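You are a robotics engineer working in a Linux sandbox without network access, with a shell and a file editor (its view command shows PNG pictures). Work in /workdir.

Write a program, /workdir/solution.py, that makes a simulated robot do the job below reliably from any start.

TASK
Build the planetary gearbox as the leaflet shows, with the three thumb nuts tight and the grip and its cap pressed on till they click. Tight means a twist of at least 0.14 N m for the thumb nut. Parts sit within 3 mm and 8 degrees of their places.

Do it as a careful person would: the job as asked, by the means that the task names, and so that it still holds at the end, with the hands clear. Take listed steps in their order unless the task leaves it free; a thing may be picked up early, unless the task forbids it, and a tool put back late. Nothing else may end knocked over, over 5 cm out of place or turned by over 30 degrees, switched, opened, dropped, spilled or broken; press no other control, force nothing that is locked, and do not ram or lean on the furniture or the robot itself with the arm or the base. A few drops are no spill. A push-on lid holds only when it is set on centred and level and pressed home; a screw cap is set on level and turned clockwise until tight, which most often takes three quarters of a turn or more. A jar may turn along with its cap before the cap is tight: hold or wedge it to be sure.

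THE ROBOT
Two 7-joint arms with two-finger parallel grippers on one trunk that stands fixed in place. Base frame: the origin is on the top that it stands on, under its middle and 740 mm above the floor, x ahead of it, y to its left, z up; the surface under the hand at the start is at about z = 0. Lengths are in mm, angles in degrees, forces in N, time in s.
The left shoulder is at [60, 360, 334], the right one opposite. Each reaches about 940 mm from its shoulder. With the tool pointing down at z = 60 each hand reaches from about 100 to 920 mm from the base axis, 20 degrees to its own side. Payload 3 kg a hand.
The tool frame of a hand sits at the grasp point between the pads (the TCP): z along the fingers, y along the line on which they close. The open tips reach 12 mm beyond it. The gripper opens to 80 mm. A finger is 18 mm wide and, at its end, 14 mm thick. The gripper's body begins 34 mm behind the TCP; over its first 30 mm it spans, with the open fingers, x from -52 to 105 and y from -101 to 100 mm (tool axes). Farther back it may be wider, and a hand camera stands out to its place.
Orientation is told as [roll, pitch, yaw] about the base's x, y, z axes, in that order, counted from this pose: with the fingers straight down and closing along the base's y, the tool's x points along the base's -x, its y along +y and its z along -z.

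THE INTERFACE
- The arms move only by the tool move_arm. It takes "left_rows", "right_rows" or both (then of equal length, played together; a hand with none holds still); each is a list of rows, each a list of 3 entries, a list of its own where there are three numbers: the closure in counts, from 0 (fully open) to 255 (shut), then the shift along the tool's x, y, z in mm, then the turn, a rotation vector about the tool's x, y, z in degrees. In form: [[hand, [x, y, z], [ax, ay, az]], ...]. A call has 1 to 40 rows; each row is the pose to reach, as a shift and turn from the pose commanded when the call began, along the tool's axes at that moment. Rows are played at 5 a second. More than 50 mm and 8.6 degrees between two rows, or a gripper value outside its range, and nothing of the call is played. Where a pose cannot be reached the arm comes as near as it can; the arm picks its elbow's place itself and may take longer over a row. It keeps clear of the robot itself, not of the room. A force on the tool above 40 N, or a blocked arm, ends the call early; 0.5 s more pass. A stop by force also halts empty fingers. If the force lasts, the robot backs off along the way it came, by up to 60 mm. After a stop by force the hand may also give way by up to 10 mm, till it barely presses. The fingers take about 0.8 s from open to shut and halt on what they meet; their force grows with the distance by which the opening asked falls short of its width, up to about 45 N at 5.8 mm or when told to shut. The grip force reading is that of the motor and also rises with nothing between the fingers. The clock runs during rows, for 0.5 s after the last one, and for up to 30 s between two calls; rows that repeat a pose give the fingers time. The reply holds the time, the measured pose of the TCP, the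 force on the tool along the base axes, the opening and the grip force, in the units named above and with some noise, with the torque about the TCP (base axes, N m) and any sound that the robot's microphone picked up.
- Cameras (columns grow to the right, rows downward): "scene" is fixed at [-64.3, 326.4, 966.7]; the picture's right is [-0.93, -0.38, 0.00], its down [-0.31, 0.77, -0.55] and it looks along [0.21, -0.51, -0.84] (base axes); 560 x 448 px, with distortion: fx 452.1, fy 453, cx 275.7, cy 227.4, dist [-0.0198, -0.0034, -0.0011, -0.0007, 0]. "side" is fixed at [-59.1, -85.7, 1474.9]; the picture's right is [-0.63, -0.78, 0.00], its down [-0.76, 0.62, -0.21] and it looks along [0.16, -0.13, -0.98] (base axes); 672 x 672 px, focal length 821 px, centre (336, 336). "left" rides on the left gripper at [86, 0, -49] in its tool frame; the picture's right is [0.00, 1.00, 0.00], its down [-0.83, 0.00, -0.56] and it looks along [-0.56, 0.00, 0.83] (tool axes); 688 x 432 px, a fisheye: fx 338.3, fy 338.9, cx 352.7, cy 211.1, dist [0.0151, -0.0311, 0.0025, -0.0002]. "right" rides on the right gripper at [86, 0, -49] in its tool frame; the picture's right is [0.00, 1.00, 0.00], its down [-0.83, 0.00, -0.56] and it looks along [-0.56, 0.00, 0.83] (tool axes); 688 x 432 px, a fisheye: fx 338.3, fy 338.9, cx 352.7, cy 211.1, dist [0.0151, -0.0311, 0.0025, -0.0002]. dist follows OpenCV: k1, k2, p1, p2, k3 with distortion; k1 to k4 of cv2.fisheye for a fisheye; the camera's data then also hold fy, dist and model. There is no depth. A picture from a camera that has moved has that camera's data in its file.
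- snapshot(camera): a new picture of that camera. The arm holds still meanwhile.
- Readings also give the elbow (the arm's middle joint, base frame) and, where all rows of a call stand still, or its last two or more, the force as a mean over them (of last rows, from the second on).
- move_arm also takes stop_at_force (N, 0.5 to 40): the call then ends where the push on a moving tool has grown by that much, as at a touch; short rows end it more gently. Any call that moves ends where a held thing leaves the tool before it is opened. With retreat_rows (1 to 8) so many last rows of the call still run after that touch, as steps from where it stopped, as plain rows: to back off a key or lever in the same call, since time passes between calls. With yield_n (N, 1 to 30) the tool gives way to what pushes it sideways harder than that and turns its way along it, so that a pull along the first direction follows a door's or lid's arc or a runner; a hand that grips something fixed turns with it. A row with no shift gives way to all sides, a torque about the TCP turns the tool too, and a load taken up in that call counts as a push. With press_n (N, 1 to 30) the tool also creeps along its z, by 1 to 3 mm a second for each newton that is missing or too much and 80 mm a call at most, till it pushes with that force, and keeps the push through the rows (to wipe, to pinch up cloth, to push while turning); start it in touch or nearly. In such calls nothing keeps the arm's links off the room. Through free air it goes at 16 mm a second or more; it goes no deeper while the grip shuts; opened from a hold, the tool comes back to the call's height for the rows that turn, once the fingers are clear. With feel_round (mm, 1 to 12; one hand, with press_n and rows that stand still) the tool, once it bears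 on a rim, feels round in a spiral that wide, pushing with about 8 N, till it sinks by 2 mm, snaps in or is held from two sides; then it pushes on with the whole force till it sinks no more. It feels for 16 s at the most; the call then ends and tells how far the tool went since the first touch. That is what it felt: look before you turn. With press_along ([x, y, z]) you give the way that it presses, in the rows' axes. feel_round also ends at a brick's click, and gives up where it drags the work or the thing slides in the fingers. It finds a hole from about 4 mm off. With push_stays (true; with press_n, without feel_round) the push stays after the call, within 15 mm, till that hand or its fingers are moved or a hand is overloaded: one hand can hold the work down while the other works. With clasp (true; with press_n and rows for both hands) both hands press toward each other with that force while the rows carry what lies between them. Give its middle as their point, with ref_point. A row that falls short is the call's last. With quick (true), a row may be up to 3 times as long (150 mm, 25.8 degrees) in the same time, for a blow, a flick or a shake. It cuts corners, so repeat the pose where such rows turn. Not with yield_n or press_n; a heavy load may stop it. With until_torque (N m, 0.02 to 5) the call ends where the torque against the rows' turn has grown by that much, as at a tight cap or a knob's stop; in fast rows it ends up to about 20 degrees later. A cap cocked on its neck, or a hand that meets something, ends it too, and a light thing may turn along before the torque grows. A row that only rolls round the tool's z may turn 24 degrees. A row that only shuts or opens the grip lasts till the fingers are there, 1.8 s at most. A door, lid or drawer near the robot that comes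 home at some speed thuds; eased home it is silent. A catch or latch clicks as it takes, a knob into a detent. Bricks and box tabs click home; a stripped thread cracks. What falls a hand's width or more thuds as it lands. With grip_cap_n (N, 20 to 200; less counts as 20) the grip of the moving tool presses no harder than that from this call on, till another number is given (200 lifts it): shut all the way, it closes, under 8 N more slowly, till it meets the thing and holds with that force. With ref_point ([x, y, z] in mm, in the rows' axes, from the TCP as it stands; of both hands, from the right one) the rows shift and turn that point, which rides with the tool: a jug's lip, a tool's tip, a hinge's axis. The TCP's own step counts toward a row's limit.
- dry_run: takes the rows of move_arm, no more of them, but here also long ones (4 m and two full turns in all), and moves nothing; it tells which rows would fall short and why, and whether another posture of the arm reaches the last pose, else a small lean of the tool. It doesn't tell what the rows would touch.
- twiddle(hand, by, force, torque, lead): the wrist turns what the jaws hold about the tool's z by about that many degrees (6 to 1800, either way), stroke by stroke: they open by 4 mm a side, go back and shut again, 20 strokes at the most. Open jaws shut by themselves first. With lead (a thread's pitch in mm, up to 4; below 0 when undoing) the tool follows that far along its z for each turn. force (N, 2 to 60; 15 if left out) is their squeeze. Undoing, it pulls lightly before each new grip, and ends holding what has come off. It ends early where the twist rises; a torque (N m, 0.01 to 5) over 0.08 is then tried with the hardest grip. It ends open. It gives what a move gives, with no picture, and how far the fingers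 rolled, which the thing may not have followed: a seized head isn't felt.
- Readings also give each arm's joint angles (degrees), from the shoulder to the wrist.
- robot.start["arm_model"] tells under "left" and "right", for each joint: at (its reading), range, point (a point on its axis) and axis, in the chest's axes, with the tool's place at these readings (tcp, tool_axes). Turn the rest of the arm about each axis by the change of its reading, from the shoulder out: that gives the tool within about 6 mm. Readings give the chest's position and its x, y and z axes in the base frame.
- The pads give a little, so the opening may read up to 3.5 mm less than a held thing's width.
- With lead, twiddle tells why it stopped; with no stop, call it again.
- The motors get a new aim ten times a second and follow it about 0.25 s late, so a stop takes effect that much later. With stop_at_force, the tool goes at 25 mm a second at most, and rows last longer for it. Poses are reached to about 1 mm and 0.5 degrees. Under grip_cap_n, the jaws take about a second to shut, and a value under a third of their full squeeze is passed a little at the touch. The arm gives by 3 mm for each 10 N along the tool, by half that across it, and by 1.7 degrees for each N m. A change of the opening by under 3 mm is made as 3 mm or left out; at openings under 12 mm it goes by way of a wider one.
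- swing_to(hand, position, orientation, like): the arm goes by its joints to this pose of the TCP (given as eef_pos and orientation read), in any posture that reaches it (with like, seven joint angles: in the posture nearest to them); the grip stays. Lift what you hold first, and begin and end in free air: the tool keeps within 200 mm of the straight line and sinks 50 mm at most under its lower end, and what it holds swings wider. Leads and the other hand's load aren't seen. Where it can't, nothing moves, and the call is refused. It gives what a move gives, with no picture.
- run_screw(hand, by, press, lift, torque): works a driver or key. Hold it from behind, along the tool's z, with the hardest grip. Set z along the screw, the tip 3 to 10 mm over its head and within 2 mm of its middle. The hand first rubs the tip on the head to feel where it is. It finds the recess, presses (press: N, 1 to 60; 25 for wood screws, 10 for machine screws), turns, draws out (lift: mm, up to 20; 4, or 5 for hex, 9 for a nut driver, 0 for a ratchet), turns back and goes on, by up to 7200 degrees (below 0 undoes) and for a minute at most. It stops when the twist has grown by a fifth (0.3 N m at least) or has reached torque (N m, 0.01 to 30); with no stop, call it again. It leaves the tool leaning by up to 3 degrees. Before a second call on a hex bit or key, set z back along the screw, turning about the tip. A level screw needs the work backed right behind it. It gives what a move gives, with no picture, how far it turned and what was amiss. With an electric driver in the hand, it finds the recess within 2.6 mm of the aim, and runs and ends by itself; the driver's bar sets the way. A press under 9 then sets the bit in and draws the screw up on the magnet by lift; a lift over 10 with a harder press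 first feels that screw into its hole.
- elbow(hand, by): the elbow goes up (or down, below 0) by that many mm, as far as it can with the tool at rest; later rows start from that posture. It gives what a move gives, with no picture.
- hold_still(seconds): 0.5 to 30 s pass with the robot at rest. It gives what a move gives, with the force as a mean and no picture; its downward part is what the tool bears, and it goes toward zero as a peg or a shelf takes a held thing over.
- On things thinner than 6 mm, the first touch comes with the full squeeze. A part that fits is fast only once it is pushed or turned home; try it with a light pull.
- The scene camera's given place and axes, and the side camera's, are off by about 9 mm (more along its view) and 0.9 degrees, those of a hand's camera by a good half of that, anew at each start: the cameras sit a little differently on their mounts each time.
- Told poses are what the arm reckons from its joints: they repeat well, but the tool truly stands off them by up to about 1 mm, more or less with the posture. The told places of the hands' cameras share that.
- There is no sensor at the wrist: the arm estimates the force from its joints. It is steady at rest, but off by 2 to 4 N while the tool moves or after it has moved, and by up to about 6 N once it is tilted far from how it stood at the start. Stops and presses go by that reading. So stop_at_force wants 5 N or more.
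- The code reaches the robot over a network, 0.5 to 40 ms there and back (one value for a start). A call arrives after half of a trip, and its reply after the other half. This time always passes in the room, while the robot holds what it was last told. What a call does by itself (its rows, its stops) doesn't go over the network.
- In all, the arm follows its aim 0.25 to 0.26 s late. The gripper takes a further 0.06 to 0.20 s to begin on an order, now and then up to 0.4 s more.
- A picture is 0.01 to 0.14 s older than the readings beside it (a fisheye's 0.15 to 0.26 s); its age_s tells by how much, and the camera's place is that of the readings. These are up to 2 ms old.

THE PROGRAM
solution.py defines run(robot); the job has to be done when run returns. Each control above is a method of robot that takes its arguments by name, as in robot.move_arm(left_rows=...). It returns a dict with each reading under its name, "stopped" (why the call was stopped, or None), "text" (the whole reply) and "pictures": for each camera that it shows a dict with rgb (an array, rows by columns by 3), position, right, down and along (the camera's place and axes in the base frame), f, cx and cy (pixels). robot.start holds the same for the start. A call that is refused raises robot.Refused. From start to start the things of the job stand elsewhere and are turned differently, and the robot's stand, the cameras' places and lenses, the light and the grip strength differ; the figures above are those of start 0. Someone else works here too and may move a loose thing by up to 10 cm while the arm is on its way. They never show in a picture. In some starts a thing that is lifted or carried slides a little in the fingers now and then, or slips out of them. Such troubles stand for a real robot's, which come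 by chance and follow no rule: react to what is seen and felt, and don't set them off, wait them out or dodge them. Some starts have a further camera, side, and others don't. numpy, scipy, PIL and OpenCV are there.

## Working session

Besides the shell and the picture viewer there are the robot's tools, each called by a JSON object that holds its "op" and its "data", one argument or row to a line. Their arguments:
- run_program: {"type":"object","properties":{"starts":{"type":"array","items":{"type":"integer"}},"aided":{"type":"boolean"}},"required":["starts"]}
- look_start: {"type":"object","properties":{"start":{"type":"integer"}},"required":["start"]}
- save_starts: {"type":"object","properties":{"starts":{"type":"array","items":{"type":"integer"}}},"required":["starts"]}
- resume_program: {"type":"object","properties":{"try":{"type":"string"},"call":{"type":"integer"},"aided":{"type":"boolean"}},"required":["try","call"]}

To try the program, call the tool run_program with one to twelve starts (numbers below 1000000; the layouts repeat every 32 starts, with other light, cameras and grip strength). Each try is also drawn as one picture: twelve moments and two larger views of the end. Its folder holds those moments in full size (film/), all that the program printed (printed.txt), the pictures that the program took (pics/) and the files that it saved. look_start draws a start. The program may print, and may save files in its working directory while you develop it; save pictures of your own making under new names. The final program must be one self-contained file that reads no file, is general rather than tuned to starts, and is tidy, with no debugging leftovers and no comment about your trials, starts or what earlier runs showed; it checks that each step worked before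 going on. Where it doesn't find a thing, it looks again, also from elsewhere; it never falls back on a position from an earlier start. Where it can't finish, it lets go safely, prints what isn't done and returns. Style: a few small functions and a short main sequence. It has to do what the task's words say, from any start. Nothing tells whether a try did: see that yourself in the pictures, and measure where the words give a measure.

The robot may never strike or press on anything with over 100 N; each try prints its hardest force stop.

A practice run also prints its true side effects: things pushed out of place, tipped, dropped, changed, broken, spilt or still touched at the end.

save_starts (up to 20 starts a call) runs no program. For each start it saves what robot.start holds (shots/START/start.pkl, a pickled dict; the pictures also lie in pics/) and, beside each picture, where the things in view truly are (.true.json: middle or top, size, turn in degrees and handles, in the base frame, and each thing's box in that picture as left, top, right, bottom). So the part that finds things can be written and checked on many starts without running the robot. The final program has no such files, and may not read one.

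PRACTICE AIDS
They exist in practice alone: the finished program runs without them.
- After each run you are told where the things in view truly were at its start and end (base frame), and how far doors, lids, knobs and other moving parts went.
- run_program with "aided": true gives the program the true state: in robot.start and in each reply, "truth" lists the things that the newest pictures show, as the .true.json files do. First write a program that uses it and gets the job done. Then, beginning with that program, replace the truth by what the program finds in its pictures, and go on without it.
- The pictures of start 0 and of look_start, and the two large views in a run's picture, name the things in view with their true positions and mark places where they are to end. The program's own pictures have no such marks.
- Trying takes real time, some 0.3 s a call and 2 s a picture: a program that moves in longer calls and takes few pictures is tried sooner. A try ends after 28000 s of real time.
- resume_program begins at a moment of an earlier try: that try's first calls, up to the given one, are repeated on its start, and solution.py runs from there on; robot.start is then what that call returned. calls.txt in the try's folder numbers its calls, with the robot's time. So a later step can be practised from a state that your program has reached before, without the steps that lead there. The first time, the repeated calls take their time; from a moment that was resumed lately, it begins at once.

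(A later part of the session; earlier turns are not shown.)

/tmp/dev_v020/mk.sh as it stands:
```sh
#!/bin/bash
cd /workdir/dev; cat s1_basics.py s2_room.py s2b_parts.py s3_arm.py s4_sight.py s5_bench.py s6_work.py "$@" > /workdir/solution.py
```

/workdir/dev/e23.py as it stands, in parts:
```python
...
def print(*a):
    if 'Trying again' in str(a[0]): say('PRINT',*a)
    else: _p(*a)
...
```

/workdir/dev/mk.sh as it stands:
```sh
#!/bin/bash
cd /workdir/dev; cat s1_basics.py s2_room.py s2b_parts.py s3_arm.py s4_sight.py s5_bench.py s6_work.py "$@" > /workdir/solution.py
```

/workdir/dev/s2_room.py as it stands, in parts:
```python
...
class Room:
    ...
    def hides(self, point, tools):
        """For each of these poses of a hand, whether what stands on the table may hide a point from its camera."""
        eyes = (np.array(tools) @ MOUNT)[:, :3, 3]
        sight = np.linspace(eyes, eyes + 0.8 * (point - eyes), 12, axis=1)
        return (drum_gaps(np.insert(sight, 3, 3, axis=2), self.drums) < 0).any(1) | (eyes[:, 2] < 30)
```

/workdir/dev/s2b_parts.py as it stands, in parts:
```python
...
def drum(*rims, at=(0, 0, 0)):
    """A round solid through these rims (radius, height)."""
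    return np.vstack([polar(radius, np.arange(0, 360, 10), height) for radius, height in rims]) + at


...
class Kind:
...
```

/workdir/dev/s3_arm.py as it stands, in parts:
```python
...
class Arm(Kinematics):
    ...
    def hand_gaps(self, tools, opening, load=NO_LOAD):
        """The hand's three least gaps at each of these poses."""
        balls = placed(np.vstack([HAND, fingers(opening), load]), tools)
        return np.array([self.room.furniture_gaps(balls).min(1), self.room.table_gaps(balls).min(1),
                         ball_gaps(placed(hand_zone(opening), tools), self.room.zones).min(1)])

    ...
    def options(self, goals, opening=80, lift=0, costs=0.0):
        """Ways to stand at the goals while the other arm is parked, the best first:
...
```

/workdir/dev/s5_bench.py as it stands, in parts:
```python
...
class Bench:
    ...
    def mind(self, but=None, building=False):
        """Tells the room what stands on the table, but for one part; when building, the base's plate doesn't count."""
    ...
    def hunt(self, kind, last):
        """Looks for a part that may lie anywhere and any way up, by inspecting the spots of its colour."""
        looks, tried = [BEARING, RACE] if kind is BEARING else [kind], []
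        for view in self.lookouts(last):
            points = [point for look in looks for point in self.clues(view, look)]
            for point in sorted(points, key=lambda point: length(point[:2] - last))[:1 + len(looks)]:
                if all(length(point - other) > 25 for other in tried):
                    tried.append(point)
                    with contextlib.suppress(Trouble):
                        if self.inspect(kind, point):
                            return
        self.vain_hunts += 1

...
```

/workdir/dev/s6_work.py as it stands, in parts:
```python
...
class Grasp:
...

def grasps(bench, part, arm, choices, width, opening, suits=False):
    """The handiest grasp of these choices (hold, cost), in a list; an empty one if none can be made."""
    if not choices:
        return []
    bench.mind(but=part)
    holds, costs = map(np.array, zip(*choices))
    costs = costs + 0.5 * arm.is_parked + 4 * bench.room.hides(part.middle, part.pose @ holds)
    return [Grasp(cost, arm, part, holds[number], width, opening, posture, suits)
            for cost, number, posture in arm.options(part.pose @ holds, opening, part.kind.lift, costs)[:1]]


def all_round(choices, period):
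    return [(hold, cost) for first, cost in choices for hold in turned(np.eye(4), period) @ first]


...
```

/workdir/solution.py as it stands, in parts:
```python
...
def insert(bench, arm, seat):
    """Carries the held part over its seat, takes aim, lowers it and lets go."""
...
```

```bash
cd /workdir/dev; cat s4_sight.py
```

```text
# ---------------------------------------------------------------- pictures

def ramp(values, none, full):
    return np.clip((values - none) / (full - none), 0, 1)


WOOD = 0.21, -0.35, 130  # about the table top's redness, blueness and brightness
HUES = {  # how much a pixel looks like each colour, from its redness, blueness and brightness against the wood's
    "teal": lambda red, blue, light: ramp(red, -0.25, -0.75),
    "red": lambda red, blue, light: ramp(red, 0.1, 0.5) * ramp(blue + 0.4 * red, -0.05, 0.1),
    "pink": lambda red, blue, light: ramp(blue, 0.1, 0.2) * np.maximum(
        ramp(red, -0.14, 0.16), ramp((red + 0.15) * light, 0.015, 0.06) * ramp(light, 1.5, 1.2)),
    "yellow": lambda red, blue, light: ramp(blue, -0.1, -0.45) * ramp(red + 0.25 * blue, 0.2, 0.1),
    "orange": lambda red, blue, light: ramp(red, 0.1, 0.35) * ramp(blue + 0.4 * red, 0.15, 0.0),
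    "white": lambda red, blue, light: ramp(blue, 0.06, 0.2) * ramp(abs(red + 0.14), 0.25, 0.15) * ramp(light, 0.4, 0.55),
    "grey": lambda red, blue, light: ndimage.grey_closing(np.maximum(ramp(blue, 0.05, 0.2), ramp(red, 0.08, 0.25)), 5),
    "steel": lambda red, blue, light: ramp(light, 0.35, 0.75) * ramp(blue, 0.05, 0.15),
    "black": lambda red, blue, light: ramp(light - np.clip(blue, 0, 0.25), 0.55, 0.3) * ramp(abs(red + 0.05), 0.4, 0.3),
}


def pick(image, pixels):
    """An image's values at these places (column, row); zero outside it."""
    places = pixels.reshape(-1, pixels.shape[-2], 2).astype(np.float32)
    return cv2.remap(image, places, None, cv2.INTER_LINEAR).reshape(pixels.shape[:-1] + image.shape[2:])


def hand_solids(opening):
    """The fingers and the gripper's body, as its camera sees them."""
    half = opening / 2
    knee = block((-11, 11), (half + 11, half + 27), [-27])
    finger = [block((-10, 10), (half - 1, half + 15), (-11, 11)),
              np.vstack([block((-10, 10), (half + 2, half + 15), [-9]), knee]),
              np.vstack([knee, block((-13, 13), (half + 5, half + 30), [-38])])]
    body = [block((-20, 20), (y, y + 25), (-60, -34)) for y in range(-100, 100, 25)]
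    return finger + [solid * [1, -1, 1] for solid in finger] + body


class View:
    """A picture from a hand camera, with the tool's pose and the camera's mount."""

    def __init__(self, picture, tool, mount, opening):
        self.tool, self.mount = tool, mount
        self.focus = np.array([picture["f"], picture["fy"]])
        self.centre = np.array([picture["cx"], picture["cy"]])
        self.lens = np.r_[picture["dist"][::-1], 1]
        self.rgb = cv2.GaussianBlur(picture["rgb"].astype(np.float32), (0, 0), 0.7) + 4
        green = self.rgb[..., 1]
        red, blue = np.log(self.rgb[..., 0] / green), np.log(self.rgb[..., 2] / green)
        usual = WOOD
        for spread in (0.18, 0.13):
            self.wood = (abs(red - usual[0]) < spread) & (abs(blue - usual[1]) < spread)
            wood = ndimage.binary_erosion(self.wood & (green > 50), iterations=3)
            if wood.sum() > 500:
                usual = [np.median(tone[wood]) for tone in (red, blue, green)]
        self.tones = red - usual[0], blue - usual[1], green / usual[2]
        self.hues = {}
        rows, columns = np.indices(green.shape)
        in_lens = np.hypot(columns - self.centre[0], rows - self.centre[1]) < 1.02 * self.focus[0]
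        self.clear = (in_lens * (1 - self.cover(hand_solids(opening), tool))).astype(np.float32)

    def hue(self, name):
        if name not in self.hues:
            self.hues[name] = HUES[name](*self.tones).astype(np.float32) * self.clear
        return self.hues[name]

    def without(self, parts):
        """The same view, less what these parts fill."""
        view = copy.copy(self)
        view.hues = {}
        for part in parts:
            view.clear = view.clear * (1 - cv2.dilate(self.cover(part.kind.solids, part.pose), np.ones((5, 5))))
        return view

    def wood_round(self, place, radius):
        """Whether bare table shows round a place."""
        return pick(self.wood.astype(np.float32), self.project(place + polar(radius, np.arange(0, 360, 15)))).mean() > 0.5

    def project(self, points, nudge=np.eye(4)):
        local = carry(np.linalg.inv(self.tool @ self.mount @ nudge), points)
        aside = length(local[..., :2]) + 1e-9
        angle = np.minimum(np.arctan2(aside, local[..., 2]), 1.5)
        return local[..., :2] * (angle * np.polyval(self.lens, angle ** 2) / aside)[..., None] * self.focus + self.centre

    def cover(self, solids, pose):
        """The pixels that these convex solids fill."""
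        image = np.zeros(self.rgb.shape[:2], np.uint8)
        for solid in solids:
            corners = np.round(16 * self.project(carry(pose, solid))).astype(np.int32)
            cv2.fillConvexPoly(image, cv2.convexHull(corners), 1, shift=4)
        return image


def contrast(inside, margin):
    """A filter that takes the mean round a shape from the mean in it."""
    band = cv2.dilate(inside, cv2.getStructuringElement(cv2.MORPH_ELLIPSE, (2 * margin + 1,) * 2)) - inside
    return (inside / max(inside.sum(), 1) - band / max(band.sum(), 1)).astype(np.float32)


def spots(view, kind, grid):
    """Places on a level grid where the picture may show such a part, the likeliest first."""
    step = length(grid[1, 0] - grid[0, 0])
    plan = pick(view.hue(kind.hue), view.project(grid + kind.waist * UP))
    size = int(kind.radius / step) + 6
    inside = np.zeros((2 * size + 1,) * 2, np.uint8)
    cv2.circle(inside, (size, size), round(kind.blob[1] / step), 1, -1)
    if kind.blob[0]:
        cv2.circle(inside, (size, size), int(kind.blob[0] / step), 0, -1)
    score = cv2.filter2D(plan, -1, contrast(inside, 4), borderType=cv2.BORDER_CONSTANT)
    peaks = (score == ndimage.maximum_filter(score, int(kind.radius / step) + 3)) & (score > 0.12)
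    return grid[peaks][np.argsort(-score[peaks])]


def align(view, kind, pose, reach):
    """Slides the model by up to that many mm, and turns it, till it covers its colour best: (contrast, pose)."""
    middle = carry(pose, kind.waist * UP)
    rates = (view.project(middle + np.eye(3)[:2]) - view.project(middle)).T
    pad = int(reach * length(rates).max()) + 2
    image = cv2.copyMakeBorder(view.hue(kind.hue) + 0.3 * (1 - view.clear), *[pad] * 4, cv2.BORDER_CONSTANT, value=0.3)
    best = (-1, pose)
    for yaw in np.linspace(0, kind.period, kind.trials, endpoint=False):
        turned = pose @ frame(rotvec=yaw * UP)
        template = contrast(view.cover(kind.solids, turned), 3)
        x, y, width, height = cv2.boundingRect((template != 0).astype(np.uint8))
        if width:
            scores = cv2.matchTemplate(image[y:y + height + 2 * pad, x:x + width + 2 * pad],
                                       template[y:y + height, x:x + width], cv2.TM_CCORR)
            _, score, _, place = cv2.minMaxLoc(scores)
            shift = np.linalg.lstsq(rates, np.subtract(place, pad), rcond=0.05)[0]
            best = max(best, (score, frame([*shift, 0]) @ turned), key=lambda found: found[0])
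    return best


def outline(view, solids, pose):
    """Points on the silhouette of convex solids, in their own frame, and the way out of it in the picture."""
    points, normals = [], []
    for solid in solids:
        corners = view.project(carry(pose, solid))
        order = cv2.convexHull(corners.astype(np.float32), returnPoints=False)[:, 0]
        sides = corners[np.roll(order, -1)] - corners[order]
        ends = np.r_[0, np.cumsum(length(sides))]
        side, share = np.divmod(np.interp(np.arange(0, ends[-1], 2), ends, np.arange(len(ends))), 1)
        side = side.astype(int) % len(order)
        points.append(solid[order[side]] * (1 - share[:, None]) + solid[np.roll(order, -1)[side]] * share[:, None])
        normals.append(sides[side, ::-1] * [1, -1] / length(sides[side])[:, None])
    points, normals = np.vstack(points), np.vstack(normals)
    beyond = view.project(carry(pose, points))[:, None] + normals[:, None] * [[2], [3.5]]
    outer = pick(view.cover(solids, pose).astype(np.float32), beyond).max(1) < 0.6
    return points[outer], normals[outer]


def find_edges(view, kind, pose, reach):
    """The points of the model's outline near which its colour ends, with those edges and their normals.

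    Also counts the points that are in sight and those that lie right on an edge.
    """
    points, normals = outline(view, kind.solids, pose)
    if not len(points):
        return points, normals, normals, np.zeros(2)
    pixels = view.project(carry(pose, points))
    steps = np.arange(-reach - 2, reach + 2.1, 0.5)
    probes = pixels[:, None] + steps[:, None] * normals[:, None]
    likeness, colour, clear = (pick(image, probes) for image in (view.hue(kind.hue), view.rgb, view.clear))
    clear = np.minimum(clear[:, :-8], clear[:, 8:]) > 0.9
    fall = (likeness[:, :-8] - likeness[:, 8:]) * clear
    slope = length(colour[:, 3:-5] - colour[:, 5:-3]) * ramp(fall, 0.1, 0.6) * (1 - 0.5 * (steps[4:-4] / reach) ** 2)
    best = slope.argmax(1)
    weights = (slope * (abs(np.arange(slope.shape[1]) - best[:, None]) < 3)) ** 3 + 1e-12
    offsets = weights @ steps[4:-4] / weights.sum(1)
    seen = clear[:, clear.shape[1] // 2]
    good = seen & (fall[np.arange(len(best)), best] > 0.25)
    counts = np.array([seen.sum(), (good & (abs(offsets) < 1.3)).sum()])
    return points[good], (pixels + offsets[:, None] * normals)[good], normals[good], counts


def fit(views, kind, pose, slack, reaches=(5, 3, 2), pivot=None, mount_slack=None):
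    """Moves the model till its outline lies on the pictures' edges; returns the pose and the share that does.

    The slack tells how freely it shifts and turns in the pivot's axes; with mount_slack the camera's mount gives too.
    """
    pivot = pose if pivot is None else pivot
    slack = np.r_[slack, np.zeros(6) if mount_slack is None else mount_slack]
    free, change = slack > 0, np.zeros(12)

    def moved(values):
        change[free] = values
        return pivot @ frame(change[:3], change[3:6]) @ np.linalg.inv(pivot) @ pose, frame(change[6:9], change[9:])

    def misses(values):
        trial, nudge = moved(values)
        further = np.linalg.inv(nudged) @ nudge
        pixels = np.concatenate([((view.project(carry(trial, points), further) - edges) * normals).sum(1)
                                 for view, (points, edges, normals, _) in zip(views, found)])
        return np.r_[pixels / (1 + pixels ** 2) ** 0.25, values / slack[free]]  # far edges count for less

    current, nudged = moved(change[free])
    for reach in reaches:
        found = [find_edges(view, kind, current, reach) for view in views]
        current, nudge = moved(least_squares(misses, change[free], max_nfev=10).x)
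        for view in views:
            view.mount = view.mount @ np.linalg.inv(nudged) @ nudge
        nudged = nudge
    counts = np.array([find_edges(view, kind, current, 2)[3] for view in views])
    return current, counts[:, 1] / np.maximum(counts[:, 0], 25)


def table_grid(centre, half_depth, half_width):
    x, y = np.meshgrid(np.arange(-half_depth, half_depth, 2.0), np.arange(-half_width, half_width, 2.0), indexing="ij")
    return np.stack([x + centre[0], y + centre[1], 0 * x], -1)


def locate(view, kind, guess, reach=8.0, rise=0.0):
    """The upright part near this guess, with a score from 0 to 1."""
    strength, pose = align(view, kind, guess, reach)
    if strength < 0.2:
        return Part(kind, pose, 0.0)
    pose, shares = fit([view], kind, pose, [10, 10, rise, 0, 0, 5 * (kind.trials > 1)], (4, 2))
    return Part(kind, pose, shares[0] * min(1.0, 0.35 + strength))


def patch(view, kind, point):
    """The pixels (column, row) of the patch of a kind's colour that lies most plainly about a point on the table."""
    labels, _ = ndimage.label(view.hue(kind.hue) > 0.5)
    near = view.cover([drum((kind.radius + 10, 0), (kind.radius + 10, 50))], frame([*point[:2], 0]))
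    inside, sizes = (np.bincount(values, minlength=labels.max() + 2)[1:] for values in (labels[near > 0], labels.ravel()))
    return np.argwhere(labels == np.argmax(inside ** 3 / (sizes + 1) ** 2) + 1)[:, ::-1]


def rough_pose(views, kind, point):
    """The pose in which the model reaches as far as its colour does, in all directions of all pictures."""
    def misses(values):
        corners = carry(frame(values[:3], values[3:]), np.vstack(kind.solids) - kind.waist * UP)
        return np.concatenate([(view.project(corners) @ ways).max(0) - reach for view, reach in zip(views, reaches)])

    ways = polar(1, np.arange(0, 360, 15))[:, :2].T
    reaches = [(patch(view, kind, point) @ ways).max(0, initial=-999) for view in views]
    turns = Rotation.random(16, random_state=0).as_rotvec(degrees=True)
    best = min((least_squares(misses, [*point[:2], 15, *turn], loss="soft_l1", max_nfev=40) for turn in [UP, *turns]),
               key=lambda result: result.cost).x
    return frame(best[:3], best[3:]) @ frame(-kind.waist * UP)


def examine(views, kind, point, floors):
    """The part near a point, in whatever way it lies; of ways that look alike, one that rests flat on one of the floors."""
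    rough, flip = rough_pose(views, kind, point), about(kind.waist * UP, (180, 0, 0))
    x, y, _ = carry(rough, kind.waist * UP)
    level = frame((x, y, 0), bearing_of(rough[:3, 0]) * UP)
    guesses = [(rough, 1), (rough @ flip, 1)] + [(frame(rest * UP) @ level, 0) for rest in {*kind.rests, *floors}] \
        + [(frame((floor + kind.height - 2 * kind.waist) * UP) @ level @ flip, 0) for floor in floors]
    found = []
    for guess, free in guesses:
        for spin in (0, 1 / 3, -1 / 3)[:kind.trials if kind not in (BEARING, RING) or guess[2, 2] > -0.1 else 0]:
            pose = guess @ frame(rotvec=spin * min(kind.period, 30) * UP)
            pose, shares = fit(views, kind, pose, [5, 5, 5 * free, 10 * free, 10 * free, 10], (8, 5, 3, 2),
                               pose @ frame(kind.waist * UP))
            part = Part(kind, pose, shares.mean())
            found.append((part.score - free * 0.04 * min(2 + abs(part.heights.min() - np.array(floors)).min(), 5), part))
    return max(found, key=lambda entry: entry[0])[1]


def on_edge(views, point, floors):
    """The bearing that leans or stands on its rim near a point, going by the pictures that face one of its seals."""
    def facing(pose):
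        eyes = carry(np.linalg.inv(pose), [(view.tool @ view.mount)[:3, 3] for view in views])
        return [view for view, eye in zip(views, eyes) if eye[2] > 0.25 * length(eye)]

    guesses, found = [], []
    for floor, tilt in itertools.product(floors, (45, 65, 90)):
        tipped = Part(BEARING, about(BEARING.height / 2 * UP, (0, tilt, 0)))
        poses = turned(frame([*point[:2], floor - tipped.heights.min()]), 15) @ tipped.pose
        guesses += [align(view, BEARING, pose, 35) for pose in poses for view in facing(pose)]
    for strength, pose in sorted(guesses, key=lambda guess: -guess[0])[:12]:
        if facing(pose):
            pose, shares = fit(facing(pose), BEARING, pose, [5, 5, 1, 10, 10, 0], (6, 4, 2), frame(pose[:3, 3]))
            found.append(Part(BEARING, pose, (shares.mean() + 0.05 * len(shares)) * min(1.0, 0.45 + strength)))
    return max(found, key=lambda part: part.score)


def find_leaflet(views):
    """The pose of the leaflet's front edge, where white paper begins over its whole width; None if it doesn't show."""
    best = (0.45, None)
    for yaw in np.arange(-10, 11):
        pose = frame((520, 0, 0), yaw * UP)
        grid = carry(pose, table_grid((0, 0), 140, 560))
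        pixels = [view.project(grid) for view in views]
        white = sum(pick(view.hue("white"), at) for view, at in zip(views, pixels))
        seen = sum(pick(view.clear, at) for view, at in zip(views, pixels))
        strips = cv2.blur(white / np.maximum(seen, 0.5), (LEAFLET_WIDTH // 2, 3))
        _, score, _, (column, row) = cv2.minMaxLoc(strips[4:] - strips[:-4])
        if score > best[0]:
            best = (score, frame(grid[row, column], yaw * UP))
    return best[1]
```

```bash
cd /workdir/dev; python3 - <<'E'
import re
s=open('s6_work.py').read()
old=s[s.index('def grasps('):s.index('def all_round(')]
new='''def grasps(bench, part, arm, choices, width, opening, suits=False):
    """The handiest grasp of these choices (hold, cost), in a list; an empty one if none can be made."""
    if not choices:
        return []
    bench.mind(but=part)
    holds, costs = map(np.array, zip(*choices))
    tools = part.pose @ holds
    costs = costs + 0.5 * arm.is_parked + 4 * bench.room.hides(part.middle, tools)
    free = arm.hand_gaps(tools, width)[1] > 0  # the fingers meet nothing else as they shut
    return [Grasp(cost, arm, part, holds[free][number], width, opening, posture, suits)
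            for cost, number, posture in arm.options(tools[free], opening, part.kind.lift, costs[free])[:1]]


'''
open('s6_work.py','w').write(s.replace(old,new))
E
cat plan.py; cat plan5.txt | head -50
```

```text
import sys
exec(open('/workdir/dev/off.py').read())
sys.path.insert(0,'/workdir/dev')
NAMES={'skate bearing':BEARING,'sun gear':SUN,'planet gear':PLANET,'ring gear':RING,'three-armed bridge':BRIDGE,'thumb nut':NUT,'hand grip':GRIP,'centre cap':CAP}
LAY=pickle.load(open('/workdir/dev/layouts.pkl','rb'));LAY[23]=(340,0)
def world(s):
    r=Rb();r.start=pickle.load(open(f'/workdir/shots/{s}/start.pkl','rb'));b=Bench(r)
    b.base=frame((*LAY[s],0));b.room.middle=b.base[:3,3]
    for A in b.arms: A.reading=dict(A.reading);A.reading[A.side+'_joint angles']=PARKED;A.base=b.base
    b.room.leaflet,b.room.leaflet_reach=frame((LAY[s][0]+190,LAY[s][1],0)),225
    for t in truth(s):
        if 'leaf' in t['name']: b.room.leaflet=frame((*t['centre'][:2],0),(t['yaw']+90)*UP)@frame((-96,0,0))
        if t['name'] in NAMES:
            k=NAMES[t['name']];p=frame((*t['centre'][:2],k.rests[0]),t['yaw']*UP)
            if k is PLANET: p=p@frame(rotvec=15*UP)
            if k is BRIDGE: p=p@frame(rotvec=90*UP)@frame((-10.5,0,0))
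            b.loose.append(Part(k,p))
    b.pegs=[p.place for p in b.loose if p.kind is BEARING];b.mind()
    return b
if __name__=='__main__':
  for s in map(int,sys.argv[1:]) if sys.argv[1:] else range(32):
    b=world(s);out=[];t=time.time()
    for seat in SEATS:
        parts=[p for p in b.loose if p.kind is seat.kind]
        if not parts: out.append('?');b.built.append(seat);continue
        try:
            G=plan_grasp(b,parts,seat)
            if not G: raise Trouble()
            arm,part,q=G.arm,G.part,G.posture;b.mind(but=part)
            low=arm.solve((part.pose@G.hold)[None],[q])[0];g=arm.gaps(low,G.opening)[:,0]
            c=arm.strain(low)[0];T=arm.tools(q)[0]
            out.append(f'{arm.side[0]}{c:.0f}'+('F' if abs(q[4])>90 else '')+('' if G.suits else f'(L{np.degrees(np.arcsin(T[2,0])):.0f}'+('W)' if G.opening==80 else ')'))+(f'<{seat.kind.name[:4]} {part.place[0]:.0f},{part.place[1]:.0f} gaps {g[0]:.0f},{g[1]:.0f},{g[2]:.0f}>' if g[0]<6 or g[1]<3 or g[2]<8 else ''))
        except Trouble: out.append(f'[{seat.kind.name} {parts[0].place}]');part=parts[0]
        b.loose.remove(part);b.built.append(seat)
    print(s,' '.join(out),'%.0fs'%(time.time()-t),flush=True)
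0 r0(L15) r5F r0(L30) r0(L30) r0 r0 l0 r1(L30) l0 l0 l0 l1 r0(L0) r0 l0 70s
1 l0 l0 l0 l0 l0 r0 l0 l1 r0 r0 l0 l0 l0 r0 l0 19s
2 l0 l0 l0 l0 l0 l0 r0 l0 r0 r1 l0 r0 l5F r0 r0 16s
3 l0 l0 l0 l0 r0 r0 l0 r0 r0 l0 l0 l0 l1(L42) r0 l0 22s
4 r0 r1 r1 r1 r0 l0 r0 l0 l0 r1 l5F r1(L-15) l1(L48) r0 r0 39s
5 l0 l0 r0 l0 r0(L42) l0 l1 r0(L60) r0 r0 r0 r1 l6F r0 l0 34s
6 l0 l0 l0 l0<bear 212,-315 gaps 174,6,3> r0(L30) l0 l0 l0 r1 r0 l0 l0 l0(L48) l1 l0 28s
7 l0 l0 l0 l0 r0 l0 r0 r0 r1 l0 l0 l0 l1(L54W) l0 l0 19s
8 l0 l0 r0 l0 l0 l0 r0 r0 r0 l0 l0<thum 550,374 gaps 2,10,225> l0<thum 512,321 gaps 2,10,221> l6F l0 r0 25s
9 l0 l0 l0 l0(L-15) r0 r0 l0 r0 r0 l1 l0 r0 r1<thum 63,151 gaps 360,10,6> l0 l0 20s
10 l0 l0 l0 l0 r0 r0 r0 l1 r0 r0 l0 r0 l0 l0 l0(L42W) 24s
11 l0 l0 l0 l0 r0 l0 r0 l0 r0 r0 l0 r1 l1(L30) r0 l0 25s
12 l0 l0 l0 l0 r0 l0 l0 r0(L54) r0 r0 l0 r0 l6F r0 r0 26s
13 l0 l0 l0 l0 l0 r0 l0 r0(L42) r0 l0 l0 r1(L30) l0(L54) r0 l0 35s
14 l0 l0 l0 l0 r1 l0 r0<plan 500,-164 gaps 3,46,226> r0(L48) l0 r0 r0 r0 l0(L54) l0 r0 20s
15 l0 l0 l0 l0 r1<sun  69,141 gaps 304,27,7> l0 r0 l0(L-15) r0 l0 l0 l5F l0(L54) l1 r0(L54) 24s
16 l1 l0 l1 r1(L30) r0 r0 l0 r0(L0) l0 l0 l0 r0 l5F r0(L48) l1(L-33W)<cap 172,-368 gaps 192,2,3> 23s
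17 r0 l0 r0 l0 r0 l0 l0 l2 r0 l0 l0 r0 l1 r0(L48) r0 17s
18 l0 l0 l0 l0 r0 r0 l0 l1 r0 r0 r0 r0 r0 l0 l0 15s
19 l1 l0 l1(L42) l0<bear 182,-252 gaps 269,5,6> r1 r0 l0 l0 r0 r0 r0 l0(L54) r1(L42) l0 r6F 31s
20 l0 l0 r0 l0 r0 l0 r0 l0(L-15) r0 r0 l0 l5F l6F r0 l0 32s
21 l0 l0 r0 l0 r0 l0 l0 l1(L30) r0 l0 l0<thum 548,321 gaps 2,11,225> l5F l0(L54W) r0 l0 20s
22 l0 l0 l0 l0 r0 r0 l0 r0 r0 l0 l0 r0 r1 r0(L30) l0 16s
23 l0 l0 l0 l0 l0 r0 l0 r0 r0 r0 l0 r0 r0 r0 l0 16s
24 l0 l0 l0(L-15) l0<bear 175,-248 gaps 287,5,3> l0 r0 l0 r0 r0 l0 l0 r0 l0 r0 l0 14s
25 l0 l0 l0 l0 r0 r0 l0 r0 r0 r0 l0 l0 l0(L48) r0 l0 22s
26 l0 l0 l0 l0 l0 l0 l0 l0(L54) r0 l0 l0 r1 l5F l1<grip 70,-81 gaps 361,1,18> r0 13s
27 l0 l0 l0 l0 r0 l0 l0 l0 r0 l0 l0 r0 r0 r0 l0 14s
28 r0 l0 l0 l0 r0 l0 l0 l1 r0 r0 r0 r0 r0 l0 r0 14s
29 l0 l0 l0 l0 l0 r0 l1(L30) r0(L54) r0 r0 r0 r0 l0 l0 r0 17s
30 l0 l0 l0 l0 l1 r0 l0 r1 r0 l0 r0 r1 l0(L54) r0 l0 19s
31 l0 l0 l0 l1<bear 215,-325 gaps 184,5,2> l0 l0 l0 r0(L30) r0 l0(L30) r0 l0 l0(L54) r0 r1(L48W)<cap 18,-256 gaps 366,8,3> 22s
```

```bash
cd /workdir/dev; ./mk.sh; cat off.py | head -30; (python3 plan.py $(seq 0 15) > plan6a.txt 2>&1 &) ; python3 plan.py $(seq 16 31) > plan6b.txt 2>&1; sleep 45; cat plan6a.txt plan6b.txt > plan6.txt; diff <(sed 's/ [0-9]*s$//' plan5.txt) <(sed 's/ [0-9]*s$//' plan6.txt)
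```

```text
import glob,json,pickle,time,sys
exec(''.join(open('/workdir/dev/'+f).read() for f in('s1_basics.py','s2_room.py','s2b_parts.py','s3_arm.py','s4_sight.py','s5_bench.py','s6_work.py')))
class Rb:pass
def truth(s):
    allt={}
    for f in sorted(glob.glob(f'/workdir/shots/{s%32}/pics/*.true.json')):
        for x in json.load(open(f))['things']: allt[(x['name'],tuple(x['centre']))]=x
    return list(allt.values())
np.set_printoptions(suppress=True,precision=1,linewidth=200)
14,16d13
< 13 l0 l0 l0 l0 l0 r0 l0 r0(L42) r0 l0 l0 r1(L30) l0(L54) r0 l0
< 14 l0 l0 l0 l0 r1 l0 r0<plan 500,-164 gaps 3,46,226> r0(L48) l0 r0 r0 r0 l0(L54) l0 r0
< 15 l0 l0 l0 l0 r1<sun  69,141 gaps 304,27,7> l0 r0 l0(L-15) r0 l0 l0 l5F l0(L54) l1 r0(L54)
```

```bash
cd /workdir/dev; sleep 30; cat plan6a.txt plan6b.txt > plan6.txt; diff <(sed 's/ [0-9]*s$//' plan5.txt) <(sed 's/ [0-9]*s$//' plan6.txt) && echo same; ./mk.sh; cd ..; awk 'length>125{print FILENAME": "FNR": "length}' solution.py; wc -l solution.py; python3 - <<'E'
import ast,re,collections
src=open('/workdir/solution.py').read();t=ast.parse(src)
names=collections.Counter(re.findall(r'[A-Za-z_]\w*',re.sub(r'"""[\s\S]*?"""|#.*','',src)))
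defs=set()
for n in ast.walk(t):
    if isinstance(n,(ast.FunctionDef,ast.ClassDef)): defs.add(n.name)
    if isinstance(n,ast.Name) and isinstance(n.ctx,ast.Store): defs.add(n.id)
    if isinstance(n,ast.arg): defs.add(n.arg)
    if isinstance(n,ast.alias): defs.add(n.asname or n.name)
    if isinstance(n,ast.Attribute) and isinstance(n.ctx,ast.Store): defs.add(n.attr)
print([d for d in defs if names[d]<2])
# undefined globals
import builtins,symtable
st=symtable.symtable(src,'s','exec');top={s.get_name() for s in st.get_symbols() if s.is_assigned() or s.is_imported() or s.is_namespace()}
def walk(x):
    for s in x.get_symbols():
        if s.is_global() and s.get_name() not in top and not hasattr(builtins,s.get_name()): print('undefined',x.get_name(),s.get_name())
    for c in x.get_children(): walk(c)
walk(st)
print(sorted(((n.end_lineno-n.lineno+1,n.name) for n in ast.walk(t) if isinstance(n,ast.FunctionDef)),reverse=True)[:10])
E
grep -n "RACE" solution.py
```

```text
15,16d14
< 14 l0 l0 l0 l0 r1 l0 r0<plan 500,-164 gaps 3,46,226> r0(L48) l0 r0 r0 r0 l0(L54) l0 r0
< 15 l0 l0 l0 l0 r1<sun  69,141 gaps 304,27,7> l0 r0 l0(L-15) r0 l0 l0 l5F l0(L54) l1 r0(L54)
1609 solution.py
['__post_init__', 'run']
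[(33, 'pick_up'), (30, 'approach'), (29, 'fit'), (23, 'options'), (22, 'find_edges'), (20, 'survey'), (20, 'put_down'), (19, 'detours'), (19, 'calibrate'), (19, 'build')]
233:RACE = Kind("bearing", "grey", [drum((9.1, 0), (10.8, 0.7), (10.8, 6.3), (9.1, 7))], 11, 7, 3.5, (0, 9))  # one on its rim
1039:        return view.without([part for part in self.parts() if part.kind.hue == kind.hue or kind is RACE])
1043:        return view.without([Part(BASE, self.base)]) if kind in (CAP, RACE) else view
1177:            part = on_edge([self.plain(view, RACE) for view in views], point, floors)
1185:        looks, tried = [BEARING, RACE] if kind is BEARING else [kind], []
```

```bash
cd /workdir/dev; python3 - <<'E'
s=open('s2b_parts.py').read()
old='''RACE = Kind("bearing", "grey", [drum((9.1, 0), (10.8, 0.7), (10.8, 6.3), (9.1, 7))], 11, 7, 3.5, (0, 9))  # one on its rim
'''
new='''RACE = Kind("bearing's race", "grey", [drum((9.1, 0), (10.8, 0.7), (10.8, 6.3), (9.1, 7))], 11, 7, 3.5, (0, 9))
'''
assert old in s
open('s2b_parts.py','w').write(s.replace(old,new))
s=open('s5_bench.py').read()
old='''        """Looks for a part that may lie anywhere and any way up, by inspecting the spots of its colour."""
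'''
new='''        """Looks for a part that may lie anywhere and any way up, by inspecting the spots of its colour.

        A bearing that stands on its rim shows little of its seals, so the colour of its race counts too.
        """
'''
assert old in s
open('s5_bench.py','w').write(s.replace(old,new))
E
./mk.sh; mkdir -p old/v040; cp s*.py ../solution.py old/v040/; python3 -c "import sys;sys.path.insert(0,'/workdir');import solution"; sleep 20; cat plan6a.txt plan6b.txt > plan6.txt; diff <(sed 's/ [0-9]*s$//' plan5.txt) <(sed 's/ [0-9]*s$//' plan6.txt) && echo same
```

```text
16d15
< 15 l0 l0 l0 l0 r1<sun  69,141 gaps 304,27,7> l0 r0 l0(L-15) r0 l0 l0 l5F l0(L54) l1 r0(L54)
```

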